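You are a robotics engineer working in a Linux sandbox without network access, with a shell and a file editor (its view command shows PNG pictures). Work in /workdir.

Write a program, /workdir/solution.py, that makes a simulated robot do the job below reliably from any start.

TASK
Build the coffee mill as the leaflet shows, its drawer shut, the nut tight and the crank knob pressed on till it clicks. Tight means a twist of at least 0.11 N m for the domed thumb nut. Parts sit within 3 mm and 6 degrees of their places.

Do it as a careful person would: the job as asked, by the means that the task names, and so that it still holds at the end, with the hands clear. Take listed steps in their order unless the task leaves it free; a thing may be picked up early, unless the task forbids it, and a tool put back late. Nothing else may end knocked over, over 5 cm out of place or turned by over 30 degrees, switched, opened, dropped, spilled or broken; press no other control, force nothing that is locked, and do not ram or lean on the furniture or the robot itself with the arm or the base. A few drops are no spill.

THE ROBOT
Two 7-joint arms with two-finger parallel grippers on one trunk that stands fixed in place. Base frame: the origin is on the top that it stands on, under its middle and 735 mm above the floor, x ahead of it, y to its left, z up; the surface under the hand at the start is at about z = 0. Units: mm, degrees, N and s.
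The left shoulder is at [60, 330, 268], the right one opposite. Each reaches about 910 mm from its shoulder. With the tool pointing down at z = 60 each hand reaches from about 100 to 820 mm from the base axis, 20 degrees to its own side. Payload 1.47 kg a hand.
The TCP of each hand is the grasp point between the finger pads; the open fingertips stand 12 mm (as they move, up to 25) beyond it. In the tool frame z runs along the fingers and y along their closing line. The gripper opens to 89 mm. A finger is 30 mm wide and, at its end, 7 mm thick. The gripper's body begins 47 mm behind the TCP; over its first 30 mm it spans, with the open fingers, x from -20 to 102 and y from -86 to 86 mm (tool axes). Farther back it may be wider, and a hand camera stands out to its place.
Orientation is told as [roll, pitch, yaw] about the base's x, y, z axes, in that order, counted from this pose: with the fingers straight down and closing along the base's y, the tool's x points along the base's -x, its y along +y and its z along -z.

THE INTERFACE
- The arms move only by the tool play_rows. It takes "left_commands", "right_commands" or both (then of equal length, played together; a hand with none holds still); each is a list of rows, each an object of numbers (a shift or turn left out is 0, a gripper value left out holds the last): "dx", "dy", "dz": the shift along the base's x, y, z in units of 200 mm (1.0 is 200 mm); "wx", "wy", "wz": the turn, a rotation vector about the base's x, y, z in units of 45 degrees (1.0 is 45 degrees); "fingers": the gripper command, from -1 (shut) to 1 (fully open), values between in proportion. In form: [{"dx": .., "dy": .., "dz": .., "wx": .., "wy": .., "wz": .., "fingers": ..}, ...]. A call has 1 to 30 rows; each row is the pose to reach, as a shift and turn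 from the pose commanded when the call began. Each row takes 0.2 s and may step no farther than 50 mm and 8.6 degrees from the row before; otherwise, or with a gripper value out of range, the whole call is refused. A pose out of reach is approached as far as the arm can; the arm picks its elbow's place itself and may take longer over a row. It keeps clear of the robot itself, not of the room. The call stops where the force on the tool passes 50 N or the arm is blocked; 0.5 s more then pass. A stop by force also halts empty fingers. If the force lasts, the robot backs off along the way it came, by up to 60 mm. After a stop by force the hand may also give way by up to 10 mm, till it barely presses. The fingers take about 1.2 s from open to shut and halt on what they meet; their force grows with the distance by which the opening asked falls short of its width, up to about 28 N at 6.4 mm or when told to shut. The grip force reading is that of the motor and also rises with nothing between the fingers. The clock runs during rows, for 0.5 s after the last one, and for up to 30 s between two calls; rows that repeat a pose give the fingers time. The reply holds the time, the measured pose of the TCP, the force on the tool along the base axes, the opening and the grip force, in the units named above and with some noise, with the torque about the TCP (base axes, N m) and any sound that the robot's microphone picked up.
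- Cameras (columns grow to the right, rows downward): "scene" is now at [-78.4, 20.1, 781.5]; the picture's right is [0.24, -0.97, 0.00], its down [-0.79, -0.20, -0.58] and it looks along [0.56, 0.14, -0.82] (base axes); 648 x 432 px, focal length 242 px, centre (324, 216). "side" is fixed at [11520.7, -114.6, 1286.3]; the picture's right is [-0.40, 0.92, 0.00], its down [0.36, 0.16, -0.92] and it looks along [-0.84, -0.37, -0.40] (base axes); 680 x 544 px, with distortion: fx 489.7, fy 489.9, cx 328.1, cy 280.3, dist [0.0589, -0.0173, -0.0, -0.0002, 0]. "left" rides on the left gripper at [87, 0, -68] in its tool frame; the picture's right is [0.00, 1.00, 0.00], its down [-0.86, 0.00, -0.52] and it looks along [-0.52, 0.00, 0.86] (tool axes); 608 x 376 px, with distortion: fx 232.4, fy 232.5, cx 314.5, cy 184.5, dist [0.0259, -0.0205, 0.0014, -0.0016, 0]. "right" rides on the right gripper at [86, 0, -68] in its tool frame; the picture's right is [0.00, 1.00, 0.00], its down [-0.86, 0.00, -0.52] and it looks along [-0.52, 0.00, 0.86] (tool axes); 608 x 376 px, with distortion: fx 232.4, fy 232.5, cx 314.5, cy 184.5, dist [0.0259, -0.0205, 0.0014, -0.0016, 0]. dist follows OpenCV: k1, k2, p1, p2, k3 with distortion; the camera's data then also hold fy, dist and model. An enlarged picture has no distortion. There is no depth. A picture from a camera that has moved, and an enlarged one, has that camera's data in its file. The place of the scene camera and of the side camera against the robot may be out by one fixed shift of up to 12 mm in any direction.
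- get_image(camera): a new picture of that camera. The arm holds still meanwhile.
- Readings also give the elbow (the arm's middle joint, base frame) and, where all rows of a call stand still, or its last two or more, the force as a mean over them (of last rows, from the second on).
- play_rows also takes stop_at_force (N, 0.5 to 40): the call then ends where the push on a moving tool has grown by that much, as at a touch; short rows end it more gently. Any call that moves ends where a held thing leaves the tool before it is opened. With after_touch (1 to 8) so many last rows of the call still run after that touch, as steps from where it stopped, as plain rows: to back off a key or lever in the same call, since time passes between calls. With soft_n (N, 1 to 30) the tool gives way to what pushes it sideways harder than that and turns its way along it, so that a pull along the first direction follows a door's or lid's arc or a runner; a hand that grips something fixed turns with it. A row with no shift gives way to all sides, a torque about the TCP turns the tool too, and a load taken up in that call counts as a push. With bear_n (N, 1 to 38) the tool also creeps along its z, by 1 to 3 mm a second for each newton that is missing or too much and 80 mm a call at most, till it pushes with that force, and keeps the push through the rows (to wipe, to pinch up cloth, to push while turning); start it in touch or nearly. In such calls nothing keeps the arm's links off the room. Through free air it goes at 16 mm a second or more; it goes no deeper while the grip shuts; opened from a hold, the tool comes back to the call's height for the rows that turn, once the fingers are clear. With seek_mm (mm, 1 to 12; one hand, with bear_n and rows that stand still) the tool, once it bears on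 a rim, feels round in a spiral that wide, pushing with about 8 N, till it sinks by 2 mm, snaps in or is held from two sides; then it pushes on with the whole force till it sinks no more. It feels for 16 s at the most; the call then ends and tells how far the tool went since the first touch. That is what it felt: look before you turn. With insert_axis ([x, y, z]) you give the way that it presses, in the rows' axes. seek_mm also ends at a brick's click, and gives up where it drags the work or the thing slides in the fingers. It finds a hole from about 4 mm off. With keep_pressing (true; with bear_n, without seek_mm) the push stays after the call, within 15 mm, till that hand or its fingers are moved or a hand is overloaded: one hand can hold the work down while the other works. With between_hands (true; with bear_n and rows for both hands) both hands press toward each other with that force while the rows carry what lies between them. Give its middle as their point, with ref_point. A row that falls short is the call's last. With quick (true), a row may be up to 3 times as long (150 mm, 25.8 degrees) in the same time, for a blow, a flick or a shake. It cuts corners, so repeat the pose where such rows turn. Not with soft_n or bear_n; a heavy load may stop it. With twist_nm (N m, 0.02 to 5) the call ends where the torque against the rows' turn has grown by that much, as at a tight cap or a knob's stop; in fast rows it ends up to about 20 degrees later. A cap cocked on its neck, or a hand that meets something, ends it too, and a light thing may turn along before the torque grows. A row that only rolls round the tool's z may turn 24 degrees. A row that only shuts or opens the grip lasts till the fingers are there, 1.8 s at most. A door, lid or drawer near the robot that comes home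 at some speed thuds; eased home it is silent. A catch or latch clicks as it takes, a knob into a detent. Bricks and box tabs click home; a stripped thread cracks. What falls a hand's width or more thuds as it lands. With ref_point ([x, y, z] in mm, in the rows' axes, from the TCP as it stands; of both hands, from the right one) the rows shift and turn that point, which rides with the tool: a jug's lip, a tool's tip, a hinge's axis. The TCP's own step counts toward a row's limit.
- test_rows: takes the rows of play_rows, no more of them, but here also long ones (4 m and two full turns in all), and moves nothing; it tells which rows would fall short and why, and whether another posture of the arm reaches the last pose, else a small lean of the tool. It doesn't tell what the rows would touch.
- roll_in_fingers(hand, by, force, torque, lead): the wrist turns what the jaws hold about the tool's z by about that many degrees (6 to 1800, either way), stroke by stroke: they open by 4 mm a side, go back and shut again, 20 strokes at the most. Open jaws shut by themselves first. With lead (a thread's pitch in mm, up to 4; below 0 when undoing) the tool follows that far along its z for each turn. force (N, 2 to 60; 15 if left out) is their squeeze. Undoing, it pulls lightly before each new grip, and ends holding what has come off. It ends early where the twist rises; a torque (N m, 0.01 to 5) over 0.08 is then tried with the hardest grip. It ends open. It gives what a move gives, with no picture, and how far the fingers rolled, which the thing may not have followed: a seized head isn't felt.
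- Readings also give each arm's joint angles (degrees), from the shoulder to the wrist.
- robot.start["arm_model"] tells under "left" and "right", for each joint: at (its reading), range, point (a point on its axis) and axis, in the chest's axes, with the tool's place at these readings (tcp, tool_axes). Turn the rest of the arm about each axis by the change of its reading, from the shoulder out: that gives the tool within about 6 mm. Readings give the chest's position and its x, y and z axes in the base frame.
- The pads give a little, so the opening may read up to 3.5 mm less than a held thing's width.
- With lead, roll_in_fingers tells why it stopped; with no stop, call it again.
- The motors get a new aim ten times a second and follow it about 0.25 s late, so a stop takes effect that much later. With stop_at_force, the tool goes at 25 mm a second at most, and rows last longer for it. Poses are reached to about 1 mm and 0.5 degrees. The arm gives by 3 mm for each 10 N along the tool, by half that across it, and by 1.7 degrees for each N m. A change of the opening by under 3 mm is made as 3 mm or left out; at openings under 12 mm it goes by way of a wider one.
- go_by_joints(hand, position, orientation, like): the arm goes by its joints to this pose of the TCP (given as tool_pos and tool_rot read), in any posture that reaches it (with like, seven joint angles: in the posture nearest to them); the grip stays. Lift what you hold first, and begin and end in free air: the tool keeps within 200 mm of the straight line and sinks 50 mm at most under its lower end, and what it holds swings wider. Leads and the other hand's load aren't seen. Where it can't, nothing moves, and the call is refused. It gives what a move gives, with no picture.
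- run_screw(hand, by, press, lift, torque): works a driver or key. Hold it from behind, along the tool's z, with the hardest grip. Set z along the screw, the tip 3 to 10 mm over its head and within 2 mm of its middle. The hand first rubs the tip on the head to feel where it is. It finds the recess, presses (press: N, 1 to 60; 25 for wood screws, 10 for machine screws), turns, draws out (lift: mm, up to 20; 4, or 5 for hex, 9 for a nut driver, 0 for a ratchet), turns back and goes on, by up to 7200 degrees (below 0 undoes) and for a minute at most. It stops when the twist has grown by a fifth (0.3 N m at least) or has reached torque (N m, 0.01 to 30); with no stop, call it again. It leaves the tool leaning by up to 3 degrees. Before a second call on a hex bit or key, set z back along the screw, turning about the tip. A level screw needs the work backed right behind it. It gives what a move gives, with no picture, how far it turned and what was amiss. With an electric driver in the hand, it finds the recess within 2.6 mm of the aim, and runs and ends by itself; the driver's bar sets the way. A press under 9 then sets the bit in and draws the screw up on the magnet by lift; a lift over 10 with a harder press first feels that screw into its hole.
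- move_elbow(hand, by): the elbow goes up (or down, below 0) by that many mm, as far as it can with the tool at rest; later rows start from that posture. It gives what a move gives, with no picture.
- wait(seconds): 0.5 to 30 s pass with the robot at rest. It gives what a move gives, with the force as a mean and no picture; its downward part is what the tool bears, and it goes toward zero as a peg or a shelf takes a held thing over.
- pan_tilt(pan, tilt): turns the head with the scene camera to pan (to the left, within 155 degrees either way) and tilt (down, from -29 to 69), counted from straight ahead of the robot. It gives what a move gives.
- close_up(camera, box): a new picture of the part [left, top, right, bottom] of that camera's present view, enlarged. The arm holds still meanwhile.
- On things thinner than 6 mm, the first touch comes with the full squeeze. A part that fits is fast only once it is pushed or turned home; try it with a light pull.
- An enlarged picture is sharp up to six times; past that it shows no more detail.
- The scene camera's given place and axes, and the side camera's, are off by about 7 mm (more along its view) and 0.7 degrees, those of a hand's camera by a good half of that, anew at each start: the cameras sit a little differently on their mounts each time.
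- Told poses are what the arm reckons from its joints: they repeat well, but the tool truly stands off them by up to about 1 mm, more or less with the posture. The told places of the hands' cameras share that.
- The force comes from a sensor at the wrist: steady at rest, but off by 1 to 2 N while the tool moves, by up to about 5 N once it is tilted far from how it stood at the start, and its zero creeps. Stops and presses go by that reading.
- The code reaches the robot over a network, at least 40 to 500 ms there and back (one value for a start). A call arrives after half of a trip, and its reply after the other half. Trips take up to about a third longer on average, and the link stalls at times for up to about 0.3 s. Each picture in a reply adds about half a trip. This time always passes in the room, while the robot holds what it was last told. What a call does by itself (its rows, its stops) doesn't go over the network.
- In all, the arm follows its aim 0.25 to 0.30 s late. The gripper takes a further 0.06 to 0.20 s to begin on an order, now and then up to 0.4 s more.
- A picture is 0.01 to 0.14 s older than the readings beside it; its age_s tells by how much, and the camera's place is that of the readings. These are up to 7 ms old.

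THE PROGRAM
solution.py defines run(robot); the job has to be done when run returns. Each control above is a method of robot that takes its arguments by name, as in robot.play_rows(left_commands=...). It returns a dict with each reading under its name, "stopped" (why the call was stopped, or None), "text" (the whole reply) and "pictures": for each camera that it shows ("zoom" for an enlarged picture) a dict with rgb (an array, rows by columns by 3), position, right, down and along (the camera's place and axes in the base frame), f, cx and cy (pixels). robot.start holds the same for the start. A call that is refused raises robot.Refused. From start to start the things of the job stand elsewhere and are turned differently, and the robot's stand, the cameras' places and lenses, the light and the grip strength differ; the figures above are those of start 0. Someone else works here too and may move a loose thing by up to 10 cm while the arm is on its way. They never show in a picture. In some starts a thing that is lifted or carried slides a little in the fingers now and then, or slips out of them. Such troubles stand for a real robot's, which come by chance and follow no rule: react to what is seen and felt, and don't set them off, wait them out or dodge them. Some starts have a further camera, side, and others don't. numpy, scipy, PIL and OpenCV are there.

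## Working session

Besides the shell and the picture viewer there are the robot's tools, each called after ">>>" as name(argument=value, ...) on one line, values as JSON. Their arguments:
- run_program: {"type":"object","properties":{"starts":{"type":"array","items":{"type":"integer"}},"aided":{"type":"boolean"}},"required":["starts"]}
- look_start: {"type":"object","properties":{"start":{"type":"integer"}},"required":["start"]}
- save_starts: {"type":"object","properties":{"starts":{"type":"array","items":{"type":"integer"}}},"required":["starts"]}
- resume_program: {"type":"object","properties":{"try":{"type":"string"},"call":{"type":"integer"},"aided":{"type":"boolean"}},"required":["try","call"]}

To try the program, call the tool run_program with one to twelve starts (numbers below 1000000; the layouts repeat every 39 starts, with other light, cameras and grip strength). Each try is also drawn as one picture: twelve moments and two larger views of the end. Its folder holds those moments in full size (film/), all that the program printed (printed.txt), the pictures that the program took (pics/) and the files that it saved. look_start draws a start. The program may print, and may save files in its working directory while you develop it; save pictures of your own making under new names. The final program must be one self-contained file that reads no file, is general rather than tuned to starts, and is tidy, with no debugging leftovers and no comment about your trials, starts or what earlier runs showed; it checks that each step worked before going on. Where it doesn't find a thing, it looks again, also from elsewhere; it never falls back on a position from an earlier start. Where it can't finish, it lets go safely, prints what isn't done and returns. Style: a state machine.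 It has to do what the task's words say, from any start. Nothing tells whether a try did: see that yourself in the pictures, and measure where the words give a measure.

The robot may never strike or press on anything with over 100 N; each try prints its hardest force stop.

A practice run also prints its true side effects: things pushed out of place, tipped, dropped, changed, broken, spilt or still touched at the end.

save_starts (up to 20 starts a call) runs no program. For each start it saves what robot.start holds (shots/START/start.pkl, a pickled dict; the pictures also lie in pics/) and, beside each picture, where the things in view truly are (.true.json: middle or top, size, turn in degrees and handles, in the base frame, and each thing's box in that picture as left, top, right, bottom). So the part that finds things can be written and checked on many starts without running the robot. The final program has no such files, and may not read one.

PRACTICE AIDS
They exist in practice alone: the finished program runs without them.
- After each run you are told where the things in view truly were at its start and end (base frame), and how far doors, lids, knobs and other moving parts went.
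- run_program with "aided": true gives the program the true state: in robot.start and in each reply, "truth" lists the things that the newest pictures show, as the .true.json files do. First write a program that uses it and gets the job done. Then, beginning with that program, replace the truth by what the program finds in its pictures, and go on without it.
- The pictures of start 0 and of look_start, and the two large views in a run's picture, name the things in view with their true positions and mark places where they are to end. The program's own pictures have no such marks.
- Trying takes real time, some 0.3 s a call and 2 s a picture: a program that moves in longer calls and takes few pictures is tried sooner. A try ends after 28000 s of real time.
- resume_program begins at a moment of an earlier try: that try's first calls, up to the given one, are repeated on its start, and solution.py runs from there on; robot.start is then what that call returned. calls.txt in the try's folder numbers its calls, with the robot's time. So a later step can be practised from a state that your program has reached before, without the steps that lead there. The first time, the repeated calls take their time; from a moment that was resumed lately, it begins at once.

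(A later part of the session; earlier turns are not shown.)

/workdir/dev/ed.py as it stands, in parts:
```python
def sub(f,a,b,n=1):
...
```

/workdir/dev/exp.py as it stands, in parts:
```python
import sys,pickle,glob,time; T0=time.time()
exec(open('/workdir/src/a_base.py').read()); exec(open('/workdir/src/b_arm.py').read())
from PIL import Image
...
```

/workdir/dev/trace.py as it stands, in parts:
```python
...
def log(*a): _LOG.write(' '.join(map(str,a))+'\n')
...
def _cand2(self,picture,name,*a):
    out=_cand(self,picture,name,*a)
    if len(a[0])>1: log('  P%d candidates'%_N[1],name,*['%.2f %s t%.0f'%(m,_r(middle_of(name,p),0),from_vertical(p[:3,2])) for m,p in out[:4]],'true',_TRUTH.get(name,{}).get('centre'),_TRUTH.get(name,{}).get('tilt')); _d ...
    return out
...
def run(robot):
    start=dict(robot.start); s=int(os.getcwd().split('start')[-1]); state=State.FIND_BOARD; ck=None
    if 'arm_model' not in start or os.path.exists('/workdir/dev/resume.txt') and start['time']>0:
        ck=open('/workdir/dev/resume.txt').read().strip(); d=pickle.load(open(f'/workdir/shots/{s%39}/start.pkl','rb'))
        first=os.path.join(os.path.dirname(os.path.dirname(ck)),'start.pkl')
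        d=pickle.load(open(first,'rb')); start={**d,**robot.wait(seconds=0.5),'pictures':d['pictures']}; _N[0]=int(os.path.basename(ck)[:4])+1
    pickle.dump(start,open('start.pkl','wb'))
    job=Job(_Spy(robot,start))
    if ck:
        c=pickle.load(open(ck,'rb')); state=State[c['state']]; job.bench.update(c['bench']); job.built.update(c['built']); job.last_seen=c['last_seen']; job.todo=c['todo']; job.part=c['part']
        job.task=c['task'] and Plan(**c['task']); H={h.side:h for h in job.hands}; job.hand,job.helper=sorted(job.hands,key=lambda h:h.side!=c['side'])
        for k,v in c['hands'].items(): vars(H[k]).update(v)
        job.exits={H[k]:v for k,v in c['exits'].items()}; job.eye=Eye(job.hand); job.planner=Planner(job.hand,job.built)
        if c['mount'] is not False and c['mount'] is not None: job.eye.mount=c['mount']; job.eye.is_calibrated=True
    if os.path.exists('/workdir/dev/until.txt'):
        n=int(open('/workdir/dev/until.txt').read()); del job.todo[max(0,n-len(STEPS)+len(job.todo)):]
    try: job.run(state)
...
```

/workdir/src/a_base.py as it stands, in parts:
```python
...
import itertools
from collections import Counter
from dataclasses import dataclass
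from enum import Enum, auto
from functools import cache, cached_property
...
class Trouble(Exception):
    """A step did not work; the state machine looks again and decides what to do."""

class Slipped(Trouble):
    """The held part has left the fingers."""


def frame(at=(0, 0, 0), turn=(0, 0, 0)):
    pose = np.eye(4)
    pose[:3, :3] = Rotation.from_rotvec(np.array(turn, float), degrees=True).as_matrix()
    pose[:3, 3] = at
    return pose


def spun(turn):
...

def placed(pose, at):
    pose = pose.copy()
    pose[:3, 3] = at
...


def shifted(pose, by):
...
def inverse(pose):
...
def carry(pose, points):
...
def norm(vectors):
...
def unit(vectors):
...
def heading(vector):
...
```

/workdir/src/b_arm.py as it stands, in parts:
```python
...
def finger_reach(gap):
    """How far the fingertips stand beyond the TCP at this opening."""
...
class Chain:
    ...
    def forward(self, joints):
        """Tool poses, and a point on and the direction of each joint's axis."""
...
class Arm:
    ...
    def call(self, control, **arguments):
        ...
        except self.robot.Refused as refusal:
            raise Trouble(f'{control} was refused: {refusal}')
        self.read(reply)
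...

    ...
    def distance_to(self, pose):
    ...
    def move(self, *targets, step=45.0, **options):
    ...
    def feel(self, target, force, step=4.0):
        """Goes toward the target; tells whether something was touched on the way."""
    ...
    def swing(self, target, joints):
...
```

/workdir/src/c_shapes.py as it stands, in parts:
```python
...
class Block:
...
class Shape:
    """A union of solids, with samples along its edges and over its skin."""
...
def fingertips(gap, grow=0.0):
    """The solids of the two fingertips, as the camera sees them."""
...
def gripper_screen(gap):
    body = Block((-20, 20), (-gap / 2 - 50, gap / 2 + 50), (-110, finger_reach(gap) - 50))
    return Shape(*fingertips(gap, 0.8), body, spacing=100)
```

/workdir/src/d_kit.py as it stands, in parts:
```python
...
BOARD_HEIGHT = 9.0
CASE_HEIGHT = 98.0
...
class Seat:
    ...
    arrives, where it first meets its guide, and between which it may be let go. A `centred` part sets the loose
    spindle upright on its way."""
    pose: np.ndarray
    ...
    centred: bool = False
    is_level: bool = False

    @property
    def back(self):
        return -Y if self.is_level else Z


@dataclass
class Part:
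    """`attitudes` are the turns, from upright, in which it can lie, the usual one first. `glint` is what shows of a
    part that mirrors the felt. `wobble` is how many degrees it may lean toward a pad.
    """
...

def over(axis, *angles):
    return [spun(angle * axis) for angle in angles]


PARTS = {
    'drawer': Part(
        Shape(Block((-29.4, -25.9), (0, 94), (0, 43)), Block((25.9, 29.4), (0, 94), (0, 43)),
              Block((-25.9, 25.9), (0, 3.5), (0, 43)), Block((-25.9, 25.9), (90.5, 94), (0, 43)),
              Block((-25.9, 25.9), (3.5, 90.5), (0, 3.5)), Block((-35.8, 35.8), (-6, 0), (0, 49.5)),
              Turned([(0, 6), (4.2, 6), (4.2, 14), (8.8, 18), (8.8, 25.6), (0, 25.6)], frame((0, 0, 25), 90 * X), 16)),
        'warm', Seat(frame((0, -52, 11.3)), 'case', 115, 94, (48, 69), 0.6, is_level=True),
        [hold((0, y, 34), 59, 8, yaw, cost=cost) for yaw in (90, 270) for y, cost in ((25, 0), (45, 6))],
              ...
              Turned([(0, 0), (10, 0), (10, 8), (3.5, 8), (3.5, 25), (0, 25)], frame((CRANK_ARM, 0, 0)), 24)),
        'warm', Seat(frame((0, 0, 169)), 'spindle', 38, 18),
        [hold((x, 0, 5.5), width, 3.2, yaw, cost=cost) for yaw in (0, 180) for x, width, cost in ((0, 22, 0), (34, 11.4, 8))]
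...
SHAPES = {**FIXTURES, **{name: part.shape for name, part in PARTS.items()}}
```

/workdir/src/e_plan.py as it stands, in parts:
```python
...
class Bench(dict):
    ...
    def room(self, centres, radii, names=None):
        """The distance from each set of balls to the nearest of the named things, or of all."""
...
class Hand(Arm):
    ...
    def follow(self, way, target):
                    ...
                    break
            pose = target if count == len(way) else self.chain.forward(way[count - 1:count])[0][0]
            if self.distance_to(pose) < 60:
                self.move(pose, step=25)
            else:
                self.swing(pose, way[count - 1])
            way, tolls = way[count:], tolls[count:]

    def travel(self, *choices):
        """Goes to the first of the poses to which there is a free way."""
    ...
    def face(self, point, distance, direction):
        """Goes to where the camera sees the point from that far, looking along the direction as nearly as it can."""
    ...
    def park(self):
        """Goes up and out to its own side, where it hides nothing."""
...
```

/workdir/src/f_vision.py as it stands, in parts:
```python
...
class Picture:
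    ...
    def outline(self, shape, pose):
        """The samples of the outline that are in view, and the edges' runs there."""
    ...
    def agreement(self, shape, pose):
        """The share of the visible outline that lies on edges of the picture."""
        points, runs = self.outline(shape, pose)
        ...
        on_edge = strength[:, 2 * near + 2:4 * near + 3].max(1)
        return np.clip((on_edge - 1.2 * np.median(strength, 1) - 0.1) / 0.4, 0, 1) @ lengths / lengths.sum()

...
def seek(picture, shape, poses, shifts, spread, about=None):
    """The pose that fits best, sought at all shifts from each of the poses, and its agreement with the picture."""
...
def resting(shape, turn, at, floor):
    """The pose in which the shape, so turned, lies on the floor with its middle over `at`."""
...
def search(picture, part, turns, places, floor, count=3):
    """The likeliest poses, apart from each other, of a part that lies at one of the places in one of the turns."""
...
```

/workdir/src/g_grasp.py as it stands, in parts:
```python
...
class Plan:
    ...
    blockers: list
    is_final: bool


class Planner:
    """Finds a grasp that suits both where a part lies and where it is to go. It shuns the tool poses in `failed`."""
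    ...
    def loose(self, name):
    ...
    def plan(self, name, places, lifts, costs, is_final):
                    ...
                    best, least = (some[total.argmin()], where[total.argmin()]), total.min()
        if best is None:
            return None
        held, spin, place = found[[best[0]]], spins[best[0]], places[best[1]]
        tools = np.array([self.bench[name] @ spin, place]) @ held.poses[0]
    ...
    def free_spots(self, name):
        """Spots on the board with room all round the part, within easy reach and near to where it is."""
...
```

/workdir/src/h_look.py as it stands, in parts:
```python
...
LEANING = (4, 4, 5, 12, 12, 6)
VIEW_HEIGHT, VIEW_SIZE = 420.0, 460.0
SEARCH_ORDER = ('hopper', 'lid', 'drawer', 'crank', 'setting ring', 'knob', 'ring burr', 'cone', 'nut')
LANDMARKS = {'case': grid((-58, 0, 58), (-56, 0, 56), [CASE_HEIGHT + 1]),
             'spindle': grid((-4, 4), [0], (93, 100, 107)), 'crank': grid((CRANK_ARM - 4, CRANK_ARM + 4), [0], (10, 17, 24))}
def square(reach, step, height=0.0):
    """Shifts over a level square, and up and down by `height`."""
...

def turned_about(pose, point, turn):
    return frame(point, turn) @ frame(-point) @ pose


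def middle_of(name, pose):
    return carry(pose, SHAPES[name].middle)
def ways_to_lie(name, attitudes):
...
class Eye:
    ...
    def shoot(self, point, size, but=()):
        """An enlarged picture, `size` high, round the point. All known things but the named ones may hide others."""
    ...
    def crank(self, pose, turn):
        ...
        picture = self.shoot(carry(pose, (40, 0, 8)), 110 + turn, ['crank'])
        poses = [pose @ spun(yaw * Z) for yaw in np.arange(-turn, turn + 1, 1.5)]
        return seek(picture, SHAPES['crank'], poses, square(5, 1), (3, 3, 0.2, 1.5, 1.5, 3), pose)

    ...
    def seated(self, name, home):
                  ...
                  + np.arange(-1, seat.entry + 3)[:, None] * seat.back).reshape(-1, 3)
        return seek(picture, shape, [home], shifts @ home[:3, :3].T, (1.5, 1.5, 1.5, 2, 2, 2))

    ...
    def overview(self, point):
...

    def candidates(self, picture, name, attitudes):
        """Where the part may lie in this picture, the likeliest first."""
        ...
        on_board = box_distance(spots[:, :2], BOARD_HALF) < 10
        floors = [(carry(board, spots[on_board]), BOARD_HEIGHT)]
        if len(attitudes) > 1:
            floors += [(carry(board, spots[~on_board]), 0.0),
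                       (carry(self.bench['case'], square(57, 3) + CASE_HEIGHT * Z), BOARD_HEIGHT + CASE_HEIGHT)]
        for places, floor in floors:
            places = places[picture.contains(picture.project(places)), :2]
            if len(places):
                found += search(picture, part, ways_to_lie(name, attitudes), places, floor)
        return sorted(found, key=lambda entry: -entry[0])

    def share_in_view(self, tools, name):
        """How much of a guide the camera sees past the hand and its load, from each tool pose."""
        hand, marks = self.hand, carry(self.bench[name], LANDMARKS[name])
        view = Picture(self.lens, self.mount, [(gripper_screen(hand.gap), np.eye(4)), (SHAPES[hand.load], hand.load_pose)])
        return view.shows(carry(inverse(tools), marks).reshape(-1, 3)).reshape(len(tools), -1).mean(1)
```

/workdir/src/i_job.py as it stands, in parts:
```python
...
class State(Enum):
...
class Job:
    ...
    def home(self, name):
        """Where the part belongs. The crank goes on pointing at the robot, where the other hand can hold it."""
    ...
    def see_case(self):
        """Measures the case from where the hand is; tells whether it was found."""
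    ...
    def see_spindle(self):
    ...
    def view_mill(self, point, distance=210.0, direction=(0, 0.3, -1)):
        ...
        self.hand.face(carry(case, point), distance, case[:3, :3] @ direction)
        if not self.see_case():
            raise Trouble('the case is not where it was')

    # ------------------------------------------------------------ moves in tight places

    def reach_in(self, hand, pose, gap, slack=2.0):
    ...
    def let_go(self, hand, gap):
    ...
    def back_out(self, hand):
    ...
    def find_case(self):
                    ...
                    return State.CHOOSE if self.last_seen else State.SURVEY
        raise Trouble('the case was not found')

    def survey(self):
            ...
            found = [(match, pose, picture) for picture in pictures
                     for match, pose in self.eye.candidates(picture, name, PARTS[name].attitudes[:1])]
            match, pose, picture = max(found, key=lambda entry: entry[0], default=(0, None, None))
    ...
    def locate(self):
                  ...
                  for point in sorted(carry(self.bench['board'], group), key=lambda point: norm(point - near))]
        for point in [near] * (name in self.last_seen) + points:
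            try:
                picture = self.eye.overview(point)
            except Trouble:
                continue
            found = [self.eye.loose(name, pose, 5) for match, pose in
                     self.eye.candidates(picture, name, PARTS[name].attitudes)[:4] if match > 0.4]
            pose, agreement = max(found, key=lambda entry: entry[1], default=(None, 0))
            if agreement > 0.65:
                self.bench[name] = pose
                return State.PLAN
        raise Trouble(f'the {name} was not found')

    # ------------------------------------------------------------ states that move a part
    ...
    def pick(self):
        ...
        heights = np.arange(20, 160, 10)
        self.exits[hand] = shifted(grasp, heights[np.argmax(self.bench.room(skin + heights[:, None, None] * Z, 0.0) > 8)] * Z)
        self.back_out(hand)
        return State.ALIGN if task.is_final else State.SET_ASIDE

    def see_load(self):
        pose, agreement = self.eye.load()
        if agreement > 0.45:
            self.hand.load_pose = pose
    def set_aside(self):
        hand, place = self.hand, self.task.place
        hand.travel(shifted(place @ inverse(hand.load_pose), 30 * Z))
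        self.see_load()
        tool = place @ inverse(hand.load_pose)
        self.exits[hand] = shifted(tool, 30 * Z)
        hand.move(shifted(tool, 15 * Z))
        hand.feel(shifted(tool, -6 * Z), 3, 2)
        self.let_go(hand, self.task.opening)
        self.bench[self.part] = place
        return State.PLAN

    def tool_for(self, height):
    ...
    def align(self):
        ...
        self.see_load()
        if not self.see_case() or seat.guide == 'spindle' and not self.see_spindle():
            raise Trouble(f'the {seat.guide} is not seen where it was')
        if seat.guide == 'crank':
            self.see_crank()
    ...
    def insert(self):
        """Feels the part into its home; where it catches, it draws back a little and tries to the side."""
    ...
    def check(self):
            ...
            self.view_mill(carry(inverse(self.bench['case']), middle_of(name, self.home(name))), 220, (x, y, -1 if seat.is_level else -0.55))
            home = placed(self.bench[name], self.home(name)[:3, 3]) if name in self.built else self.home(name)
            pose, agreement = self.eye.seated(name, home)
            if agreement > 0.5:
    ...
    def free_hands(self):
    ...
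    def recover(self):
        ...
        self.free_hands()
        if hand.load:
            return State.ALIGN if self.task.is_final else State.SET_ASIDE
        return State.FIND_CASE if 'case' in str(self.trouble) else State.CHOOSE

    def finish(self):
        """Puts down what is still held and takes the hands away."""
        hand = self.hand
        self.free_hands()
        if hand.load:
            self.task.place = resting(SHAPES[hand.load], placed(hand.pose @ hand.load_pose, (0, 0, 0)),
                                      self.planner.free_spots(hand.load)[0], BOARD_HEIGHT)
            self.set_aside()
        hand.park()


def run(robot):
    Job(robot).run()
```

View /tmp/a.png

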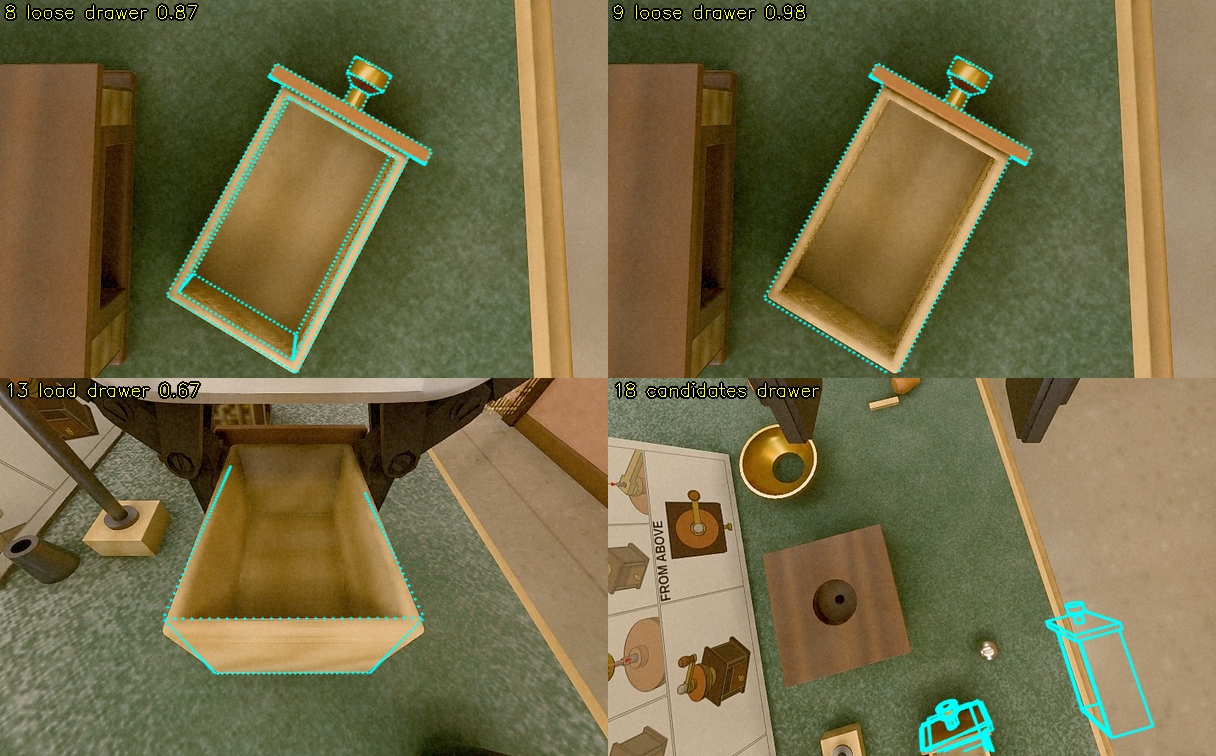

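```bash
cd /workdir; cat > /tmp/e.py <<'EOF'
import sys; sys.path.insert(0,'/workdir/dev')
from ed import sub
sub('a_base.py','''class Slipped(Trouble):
    """The held part has left the fingers."""
''','''class Slipped(Trouble):
    """The held part has left the fingers."""


class Refused(Trouble):
    """The robot would not make a move."""


class CaseMoved(Trouble):
    """The case is not where it was."""
''')
sub('b_arm.py',"raise Trouble(f'{control} was refused: {refusal}')","raise Refused(f'{control} was refused: {refusal}')")
sub('c_shapes.py','''    body = Block((-20, 20), (-gap / 2 - 50, gap / 2 + 50), (-110, finger_reach(gap) - 50))
    return Shape(*fingertips(gap, 0.8), body, spacing=100)''','''    links = [Block((-12, 12), (min(gap / 2, gap / 4 + 7), gap / 2 + 50), (-46, finger_reach(gap) - 39), side) for side in over(Z, 0, 180)]
    return Shape(*fingertips(gap, 0.8), *links, Block((-20, 20), (-80, 80), (-110, -46)), spacing=100)''')
sub('d_kit.py','''def over(axis, *angles):
    return [spun(angle * axis) for angle in angles]


''','')
sub('a_base.py','''def placed(pose, at):''','''def over(axis, *angles):
    return [spun(angle * axis) for angle in angles]


def turned_about(pose, point, turn):
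    return frame(point, turn) @ frame(-np.array(point)) @ pose


def placed(pose, at):''')
sub('h_look.py','''def turned_about(pose, point, turn):
    return frame(point, turn) @ frame(-point) @ pose


''','')
sub('d_kit.py','''spindle upright on its way."""''','''spindle upright on its way. `sag` is a point of the part and the turn about it by which it may tip once let go."""''')
sub('d_kit.py','''    is_level: bool = False

    @property
    def back(self):
        return -Y if self.is_level else Z
''','''    is_level: bool = False
    sag: tuple = None

    @property
    def back(self):
        return -Y if self.is_level else Z

    @property
    def sags(self):
        return [np.eye(4)] + [turned_about(np.eye(4), self.sag[0], share * self.sag[1]) for share in (0.5, 1) if self.sag]
''')
sub('d_kit.py',"(48, 69), 0.6, is_level=True)","(48, 69), 0.9, is_level=True, sag=((0, 80, 0), 6 * X))")
sub('d_kit.py',"'spindle', 38, 18),","'spindle', 38, 18, sag=((9, 0, 0), 10 * Y)),")
sub('e_plan.py','''            pose = target if count == len(way) else self.chain.forward(way[count - 1:count])[0][0]
            if self.distance_to(pose) < 60:
                self.move(pose, step=25)
            else:
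                self.swing(pose, way[count - 1])
            way, tolls = way[count:], tolls[count:]
''','''            poses = list(self.chain.forward(way[:count])[0])
            if count == len(way):
                poses[-1] = target
            if self.distance_to(poses[-1]) < 60:
                self.move(poses[-1], step=25)
            else:
                try:
                    self.swing(poses[-1], way[count - 1])
                except Refused:
                    self.move(*poses)
            way, tolls = way[count:], tolls[count:]
''')
sub('f_vision.py','''        """The share of the visible outline that lies on edges of the picture."""''','''        """The share of the visible outline that lies on edges of the picture; rare directions count for more."""''')
sub('f_vision.py','''        return np.clip((on_edge - 1.2 * np.median(strength, 1) - 0.1) / 0.4, 0, 1) @ lengths / lengths.sum()''',
'''        directions = np.round(heading(normals) / 45).astype(int) % 4
        weights = lengths / np.sqrt(np.bincount(directions, lengths)[directions] + 1e-6)
        return np.clip((on_edge - 1.2 * np.median(strength, 1) - 0.1) / 0.4, 0, 1) @ weights / weights.sum()''')
sub('h_look.py','''        poses = [pose @ spun(yaw * Z) for yaw in np.arange(-turn, turn + 1, 1.5)]
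        return seek(picture, SHAPES['crank'], poses, square(5, 1), (3, 3, 0.2, 1.5, 1.5, 3), pose)''','''        poses = [pose @ spun(yaw * Z) @ sag for yaw in np.arange(-turn, turn + 1, 1.5) for sag in PARTS['crank'].seat.sags[::2]]
        return seek(picture, SHAPES['crank'], poses, square(5, 1), (3, 3, 0.2, 1.5, 1.5, 3), pose)''')
sub('h_look.py','''        return seek(picture, shape, [home], shifts @ home[:3, :3].T, (1.5, 1.5, 1.5, 2, 2, 2))''','''        poses = [home @ spun(yaw * Z) @ sag for yaw in (range(-12, 13, 2) if name == 'crank' else [0]) for sag in seat.sags]
        return seek(picture, shape, poses, shifts @ home[:3, :3].T, (1.5, 1.5, 1.5, 2, 2, 2))''')
sub('h_look.py','''        return sorted(found, key=lambda entry: -entry[0])

''','''        return sorted(found, key=lambda entry: -entry[0])

    def likeliest(self, name, candidates):
        """Measures the candidates; gives the one that explains most edges and lies free of other things, and its agreement."""
        shape, best, most = PARTS[name].looks, (None, 0.0), 0.0
        for pose, agreement in (self.loose(name, pose, 5) for match, pose in candidates if match > 0.4):
            _, runs = shape.outline(carry(inverse(pose) @ self.hand.pose, self.mount[:3, 3]))
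            evidence = (agreement - 0.4) * norm(runs).sum()
            if evidence > most and self.bench.room(carry(pose, shape.skin), 0.0) > -7:
                best, most = (pose, agreement), evidence
        return best

    def find(self, name, point):
        """Looks round the point for a part in any attitude, then from close by. Gives its pose and agreement."""
        part = PARTS[name]
        pose, agreement = self.likeliest(name, self.candidates(self.overview(point), name, part.attitudes)[:4])
        if agreement < 0.5:
            return None, 0.0
        middle, lowest = middle_of(name, pose), carry(pose, part.shape.corners)[:, 2].min()
        floor = min(FLOORS, key=lambda floor: abs(floor - lowest))
        self.hand.face(middle, 170 + part.shape.radius, unit((middle - self.hand.chain.shoulder) * (1, 1, 0)) - 2 * Z)
        picture, places = self.shoot(middle, 2 * part.shape.radius + 50), (middle + square(16, 2))[:, :2]
        return self.likeliest(name, [found for attitude in part.attitudes
                                     for found in search(picture, part, ways_to_lie(name, [attitude]), places, floor, 1)])

''')
sub('h_look.py','''        floors = [(carry(board, spots[on_board]), BOARD_HEIGHT)]
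        if len(attitudes) > 1:
            floors += [(carry(board, spots[~on_board]), 0.0),
                       (carry(self.bench['case'], square(57, 3) + CASE_HEIGHT * Z), BOARD_HEIGHT + CASE_HEIGHT)]
        for places, floor in floors:
''','''        areas = carry(board, spots[on_board]), carry(board, spots[~on_board]), carry(self.bench['case'], square(57, 3) + CASE_HEIGHT * Z)
        for places, floor in zip(areas, FLOORS[:1] if board_only else FLOORS):
''')
sub('h_look.py',"def candidates(self, picture, name, attitudes):","def candidates(self, picture, name, attitudes, board_only=False):")
sub('h_look.py',"VIEW_HEIGHT, VIEW_SIZE = 420.0, 460.0\n","VIEW_HEIGHT, VIEW_SIZE = 420.0, 460.0\nFLOORS = (BOARD_HEIGHT, 0.0, BOARD_HEIGHT + CASE_HEIGHT)\n")
sub('i_job.py',"PARTS[name].attitudes[:1])]","PARTS[name].attitudes[:1], True)]")
sub('i_job.py','''        for point in [near] * (name in self.last_seen) + points:
            try:
                picture = self.eye.overview(point)
            except Trouble:
                continue
            found = [self.eye.loose(name, pose, 5) for match, pose in
                     self.eye.candidates(picture, name, PARTS[name].attitudes)[:4] if match > 0.4]
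            pose, agreement = max(found, key=lambda entry: entry[1], default=(None, 0))
            if agreement > 0.65:
                self.bench[name] = pose
                return State.PLAN
        raise Trouble(f'the {name} was not found')
''','''        best, most = None, 0.55
        for point in [near] * (name in self.last_seen) + points:
            with suppress(Trouble):
                pose, agreement = self.eye.find(name, point)
                if agreement > most:
                    best, most = pose, agreement
            if most > 0.72:
                break
        if best is None:
            return State.CHECK if self.task and self.task.name == name and self.task.is_final else self.not_found()
        self.bench[name] = best
        return State.PLAN
''')
sub('i_job.py','''        if best is None:
            return State.CHECK if self.task and self.task.name == name and self.task.is_final else self.not_found()
''','''        if best is None:
            raise Trouble(f'the {name} was not found')
''')
sub('a_base.py',"from collections import Counter\n","from collections import Counter\nfrom contextlib import suppress\n")
sub('i_job.py',"            raise Trouble('the case is not where it was')","            raise CaseMoved('the case is not where it was')")
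sub('i_job.py',"        raise Trouble('the case was not found')","        raise CaseMoved('the case was not found')")
sub('i_job.py','''        self.exits[hand] = shifted(grasp, heights[np.argmax(self.bench.room(skin + heights[:, None, None] * Z, 0.0) > 8)] * Z)
        self.back_out(hand)
''','''        self.exits[hand] = shifted(grasp, heights[np.argmax(self.bench.room(skin + heights[:, None, None] * Z, 0.0) > 8)] * Z)
        if hand.feel(self.exits[hand], 5, 5):
            hand.move(grasp)
            self.let_go(hand, task.opening)
            raise Trouble(f'the {name} is caught on something')
        del self.exits[hand]
''')
sub('i_job.py','''        hand.travel(shifted(place @ inverse(hand.load_pose), 30 * Z))
        self.see_load()
        tool = place @ inverse(hand.load_pose)
        self.exits[hand] = shifted(tool, 30 * Z)
        hand.move(shifted(tool, 15 * Z))
        hand.feel(shifted(tool, -6 * Z), 3, 2)
        self.let_go(hand, self.task.opening)
        self.bench[self.part] = place
        return State.PLAN
''','''        self.exits[hand] = tool = shifted(place @ inverse(hand.load_pose), 45 * Z)
        hand.travel(tool)
        hand.feel(shifted(tool, -51 * Z), 3, 2.5)
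        self.bench[hand.load] = place
        self.let_go(hand, self.task.opening)
        return State.PLAN
''')
sub('i_job.py','''        self.exits[hand] = tool = shifted(place @ inverse(hand.load_pose), 45 * Z)
        hand.travel(tool)
''','''        tool = shifted(place @ inverse(hand.load_pose), 45 * Z)
        hand.travel(tool)
        self.exits[hand] = tool
''')
sub('i_job.py','''        if not self.see_case() or seat.guide == 'spindle' and not self.see_spindle():
            raise Trouble(f'the {seat.guide} is not seen where it was')
''','''        if not self.see_case():
            raise CaseMoved('the case is not where it was')
        if seat.guide == 'spindle' and not self.see_spindle():
            raise Trouble('the spindle is not seen in the case')
''')
sub('i_job.py','''            home = placed(self.bench[name], self.home(name)[:3, 3]) if name in self.built else self.home(name)
''','''            home = self.home(name)
''')
sub('i_job.py','''        if hand.load:
            return State.ALIGN if self.task.is_final else State.SET_ASIDE
        return State.FIND_CASE if 'case' in str(self.trouble) else State.CHOOSE

    def finish(self):
        """Puts down what is still held and takes the hands away."""
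        hand = self.hand
        self.free_hands()
        if hand.load:
            self.task.place = resting(SHAPES[hand.load], placed(hand.pose @ hand.load_pose, (0, 0, 0)),
                                      self.planner.free_spots(hand.load)[0], BOARD_HEIGHT)
            self.set_aside()
        hand.park()
''','''        if hand.load:
            self.task.setbacks += 1
            if self.task.is_final and self.task.setbacks < 3 and not isinstance(self.trouble, CaseMoved):
                return State.ALIGN
            self.put_down()
        return State.FIND_CASE if isinstance(self.trouble, CaseMoved) else State.CHOOSE

    def put_down(self):
        """Sets the held part on a free spot, turned as it is."""
        hand, spots = self.hand, self.planner.free_spots(self.hand.load)
        turn = placed(hand.pose @ hand.load_pose, (0, 0, 0))
        self.task.place = resting(SHAPES[hand.load], turn, spots[self.task.setbacks % len(spots)], BOARD_HEIGHT)
        self.set_aside()

    def finish(self):
        """Puts down what is still held and takes the hands away."""
        self.free_hands()
        if self.hand.load:
            self.put_down()
        self.hand.park()
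''')
sub('g_grasp.py','''    is_final: bool

''','''    is_final: bool
    setbacks: int = 0

''')
EOF
python3 /tmp/e.py; sed -i 's/if len(a\[0\])>1: log/if len(a)==1: log/' dev/trace.py; dev/build.sh; cat dev/dry.py | head -60
```

```text
1886 solution.py
exec(open('/workdir/dev/t15.py').read().split("if __name__")[0])
import traceback
class Dry(Fake):
    def __init__(s,n): super().__init__(n); s.state['stopped']=None; s.state['text']='rose to the torque snap'; s.job=None; s.moves=0
    def play_rows(s,**k):
        r=super().play_rows(**k); h='left' if 'left_commands' in k else 'right'
        if s.state[h+'_finger_gap']<1 and s.job.task: s.state[h+'_finger_gap']=s.job.task.width-1
        return dict(s.state)
    def go_by_joints(s,**k): s.moves+=1; return super().go_by_joints(**k)
    def wait(s,**k): return dict(s.state)
    def roll_in_fingers(s,**k): return dict(s.state)
def dry(n,verbose=False):
    global print
    R=Dry(n); J=Job(R); R.job=J; t=time.time(); o=[]
    for h in J.hands: h.park()
    J.bench.update(true_bench(n)); J.hand,J.helper=J.hands[::1 if J.bench['case'][1,3]>0 else -1]; J.eye,J.planner=Eye(J.hand),Planner(J.hand,J.built); J.last_seen['case']=0
    E=J.eye; E.case=lambda *a:(J.bench['case'],1); E.spindle=lambda p,r:(p,1); E.crank=lambda p,t:(p,1); E.load=lambda:(J.hand.load_pose,1); E.loose=lambda n,p,r:(p,1)
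    E.seated=lambda n,p:(J.bench[n] if n=='drawer' else p,1)
    plan=J.plan
    def plan2():
        out=plan(); k=J.task
        if out is State.PICK: o.append(('%s %d%s%s'%(k.name[:4],tl(J.bench[k.name]@k.grasp),'^%d'%k.lift if k.lift else '','n' if k.opening-k.width<15 else '')+('>%d'%tl(k.place@k.grasp) if k.name=='knob' else '')).join('[]' if not k.is_final else ('','')))
        return out
    J.plan=plan2
    def locate():
        o.append('UNSEEN '+J.part); p=PARTS[J.part]; J.bench[J.part]=resting(p.shape,p.attitudes[0],J.planner.free_spots(J.part)[0],9); return State.PLAN
    J.locate=locate
    import builtins
    print=lambda *a: None if a[0].startswith(('Done','The coffee')) else o.append('!!'+' '.join(a))
    try: J.run(State.CHOOSE)
    except Exception: o.append(traceback.format_exc())
    print=builtins.print; print(n,J.hand.side[0],*o,'%d swings %.0fs'%(R.moves,time.time()-t),sep=' | ',flush=True)
for n in sys.argv[1:]: dry(int(n))
```

>>> run_program(starts=[0,1,2,5], aided=true)

```text
start 0: the program ran to its end; ended at 1748 s after 888 calls; force stops 0; side effects: none; picture: runs/032_start0/film.png
truly, at the start (base frame, mm): grounds drawer middle [578.0, 355.0, 34.0], turned -90.0 degrees; mill spindle middle [715.0, 108.0, 73.0], turned 180.0 degrees; cone burr middle [745.0, 62.0, 22.0], turned -176.0 degrees; ring burr middle [863.0, 302.0, 24.0], turned -93.0 degrees; bean hopper middle [385.0, 108.0, 31.0], turned 180.0 degrees; copper hopper lid middle [244.0, 122.0, 21.0], turned -94.0 degrees; setting ring middle [183.0, 219.0, 13.0], turned 13.0 degrees; mill crank middle [228.0, 336.0, 22.0], turned 139.0 degrees; domed thumb nut middle [657.0, 290.0, 19.0], turned 46.0 degrees; wooden crank knob middle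 [484.0, 296.0, 21.0], turned -92.0 degrees; coffee mill leaflet middle [555.0, -63.0, 142.0], turned 180.0 degrees; inlaid mill case middle [555.0, 152.0, 58.0], turned 180.0 degrees; coffee mill board middle [555.0, 108.0, 14.0], turned 180.0 degrees
truly, at the end (base frame, mm): grounds drawer middle [556.0, 171.0, 44.0], turned 180.0 degrees; ring burr middle [556.0, 153.0, 102.0], turned -60.0 degrees; bean hopper middle [556.0, 153.0, 129.0], turned -46.0 degrees; copper hopper lid middle [557.0, 152.0, 157.0], turned -63.0 degrees; setting ring middle [556.0, 152.0, 173.0], turned 117.0 degrees; mill crank middle [516.0, 152.0, 187.0], turned 179.0 degrees; domed thumb nut middle [657.0, 290.0, 19.0], turned 46.0 degrees; wooden crank knob middle [484.0, 296.0, 21.0], turned -92.0 degrees
Not done: put on the nut; tighten the nut; put on the knob;

start 1: the program ran to its end; ended at 1182 s after 662 calls; force stops 0; side effects: none; picture: runs/032_start1/film.png
truly, at the start (base frame, mm): grounds drawer middle [562.0, 282.0, 34.0], turned 106.0 degrees; mill spindle middle [715.0, 108.0, 73.0], turned 180.0 degrees; cone burr middle [857.0, 109.0, 22.0], turned 45.0 degrees; ring burr middle [755.0, 168.0, 24.0], turned -135.0 degrees; bean hopper middle [405.0, 125.0, 31.0], turned 20.0 degrees; copper hopper lid middle [241.0, 97.0, 21.0], turned 117.0 degrees; setting ring middle [244.0, 348.0, 13.0], turned 177.0 degrees; mill crank middle [376.0, 244.0, 26.0], turned 158.0 degrees; domed thumb nut middle [340.0, 361.0, 19.0], turned -2.0 degrees; wooden crank knob middle [274.0, 224.0, 21.0], turned -128.0 degrees; coffee mill leaflet middle [555.0, -63.0, 142.0], turned 180.0 degrees; inlaid mill case middle [555.0, 152.0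, 58.0], turned 180.0 degrees; coffee mill board middle [555.0, 108.0, 14.0], turned 180.0 degrees
truly, at the end (base frame, mm): grounds drawer middle [555.0, 170.0, 44.0], turned 180.0 degrees; mill spindle middle [556.0, 152.0, 134.0], turned -178.0 degrees; ring burr middle [556.0, 152.0, 102.0], turned -150.0 degrees; bean hopper middle [557.0, 153.0, 129.0], turned -84.0 degrees; copper hopper lid middle [557.0, 152.0, 157.0], turned 142.0 degrees; setting ring middle [557.0, 151.0, 173.0], turned 8.0 degrees; mill crank middle [517.0, 150.0, 187.0], turned -178.0 degrees; domed thumb nut middle [540.0, 156.0, 195.0], turned 53.0 degrees; wooden crank knob middle [274.0, 224.0, 21.0], turned -128.0 degrees
Not done: put on the nut; tighten the nut; put on the knob;

start 2: the program ran to its end; ended at 1700 s after 1001 calls; force stops 0; side effects: none; picture: runs/032_start2/film.png
truly, at the start (base frame, mm): grounds drawer middle [403.0, -336.0, 34.0], turned -92.0 degrees; mill spindle middle [385.0, -158.0, 73.0], turned 0.0 degrees; cone burr middle [215.0, -195.0, 22.0], turned -124.0 degrees; ring burr middle [285.0, -241.0, 24.0], turned 52.0 degrees; bean hopper middle [693.0, -175.0, 31.0], turned 72.0 degrees; copper hopper lid middle [866.0, -179.0, 21.0], turned -22.0 degrees; setting ring middle [592.0, -400.0, 13.0], turned -11.0 degrees; mill crank middle [898.0, -350.0, 22.0], turned 154.0 degrees; domed thumb nut middle [672.0, -327.0, 19.0], turned -170.0 degrees; wooden crank knob middle [630.0, -297.0, 21.0], turned -76.0 degrees; coffee mill leaflet middle [545.0, 13.0, 142.0], turned 0.0 degrees; inlaid mill case middle [545.0, -202.0, 58.0], turned 0.0 degrees; coffee mill board middle [545.0, -158.0, 14.0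], turned 0.0 degrees
truly, at the end (base frame, mm): grounds drawer middle [545.0, -219.0, 44.0], turned 0.0 degrees; mill spindle middle [546.0, -200.0, 134.0], turned -3.0 degrees; ring burr middle [545.0, -201.0, 102.0], turned 104.0 degrees; bean hopper middle [545.0, -200.0, 129.0], turned 59.0 degrees; copper hopper lid middle [546.0, -200.0, 157.0], turned 38.0 degrees; setting ring middle [546.0, -200.0, 173.0], turned 77.0 degrees; mill crank middle [506.0, -198.0, 187.0], turned 176.0 degrees; domed thumb nut middle [673.0, -327.0, 19.0], turned -170.0 degrees; wooden crank knob middle [630.0, -297.0, 21.0], turned -76.0 degrees
Not done: put on the nut; tighten the nut; put on the knob;

start 5: the program ran to its end; ended at 1194 s after 557 calls; force stops 0; side effects: none; picture: runs/032_start5/film.png
truly, at the start (base frame, mm): grounds drawer middle [545.0, -294.0, 34.0], turned -155.0 degrees; mill spindle middle [385.0, -108.0, 73.0], turned 0.0 degrees; cone burr middle [251.0, -124.0, 22.0], turned 64.0 degrees; ring burr middle [379.0, -277.0, 24.0], turned -106.0 degrees; bean hopper middle [715.0, -108.0, 31.0], turned 0.0 degrees; copper hopper lid middle [876.0, -49.0, 21.0], turned -118.0 degrees; setting ring middle [643.0, -334.0, 13.0], turned 9.0 degrees; mill crank middle [828.0, -212.0, 22.0], turned -149.0 degrees; domed thumb nut middle [639.0, -212.0, 19.0], turned 100.0 degrees; wooden crank knob middle [919.0, -279.0, 21.0], turned -146.0 degrees; coffee mill leaflet middle [545.0, 63.0, 142.0], turned 0.0 degrees; inlaid mill case middle [545.0, -152.0, 58.0], turned 0.0 degrees; coffee mill board middle [545.0, -108.0, 14.0], turned 0.0 degrees
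truly, at the end (base frame, mm): grounds drawer middle [546.0, -168.0, 44.0], turned 1.0 degrees; mill spindle middle [545.0, -151.0, 134.0], turned -95.0 degrees; cone burr middle [546.0, -151.0, 103.0], turned 150.0 degrees; ring burr middle [546.0, -151.0, 102.0], turned 31.0 degrees; bean hopper middle [546.0, -151.0, 129.0], turned 15.0 degrees; copper hopper lid middle [545.0, -152.0, 157.0], turned -98.0 degrees; setting ring middle [545.0, -152.0, 173.0], turned 85.0 degrees; mill crank middle [506.0, -154.0, 191.0], turned -176.0 degrees; domed thumb nut middle [544.0, -151.0, 196.0], turned -45.0 degrees; wooden crank knob middle [919.0, -279.0, 21.0], turned -146.0 degrees
Not done: put on the knob; click the knob home; turn the cra
```

```bash
cd /workdir; cat > dev/s.sh <<'EOF'
#!/bin/bash
# short summary of runs: troubles only
for d in /workdir/runs/$1*; do echo "== $(basename $d)"; grep '^## \|Traceback\|Error\|^END' $d/log.txt | sed 's/^## //; s/Done: put on the /+/; s/Done: /+/' | cut -c1-${2:-70} | uniq -c | sed 's/^ *1 //; s/^ *//' | tr '\n' '|'; echo; done
EOF
chmod +x dev/s.sh; dev/s.sh 032
```

```text
== 032_start0
+put in the drawer|+shut the drawer|+set in the spindle|+cone burr|+ring burr|+hopper|+lid|+setting ring|+crank|PICK: the nut lies otherwise than it seemed|PLAN: no grasp was found for the nut|7 LOCATE: the nut was not found|Not done: put on the nut; tighten the nut; put on the knob; click the |END t1748 real 2472 cpu 277|
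== 032_start1
PICK: the fingers closed to 65.3 mm on the drawer|INSERT: the drawer caught 94 mm before its place|+put in the drawer|+shut the drawer|+set in the spindle|+cone burr|+ring burr|+hopper|+lid|+setting ring|+crank|2 PICK: the nut is not where it was seen|2 PICK: the nut lies otherwise than it seemed|3 INSERT: the nut met something above its place|CHECK: the nut has not gone home|PICK: the nut lies otherwise than it seemed|Not done: put on the nut; tighten the nut; put on the knob; click the |END t1182 real 1819 cpu 215|
== 032_start2
PICK: the drawer is not where it was seen|3 INSERT: the drawer caught 94 mm before its place|+put in the drawer|+shut the drawer|+set in the spindle|+cone burr|+ring burr|INSERT: the hopper caught 11 mm before its place|+hopper|+lid|+setting ring|+crank|2 PICK: the nut lies otherwise than it seemed|PICK: the fingers closed to 0.0 mm on the nut|6 LOCATE: the nut was not found|Not done: put on the nut; tighten the nut; put on the knob; click the |END t1700 real 2565 cpu 299|
== 032_start5
INSERT: the drawer caught 93 mm before its place|+put in the drawer|+shut the drawer|+set in the spindle|+cone burr|+ring burr|+hopper|PLAN: no grasp was found for the lid|+lid|+setting ring|+crank|+nut|+tighten the nut|9 PLAN: no grasp was found for the knob|Not done: put on the knob; click the knob home; turn the crank as the |END t1194 real 2191 cpu 190|
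```

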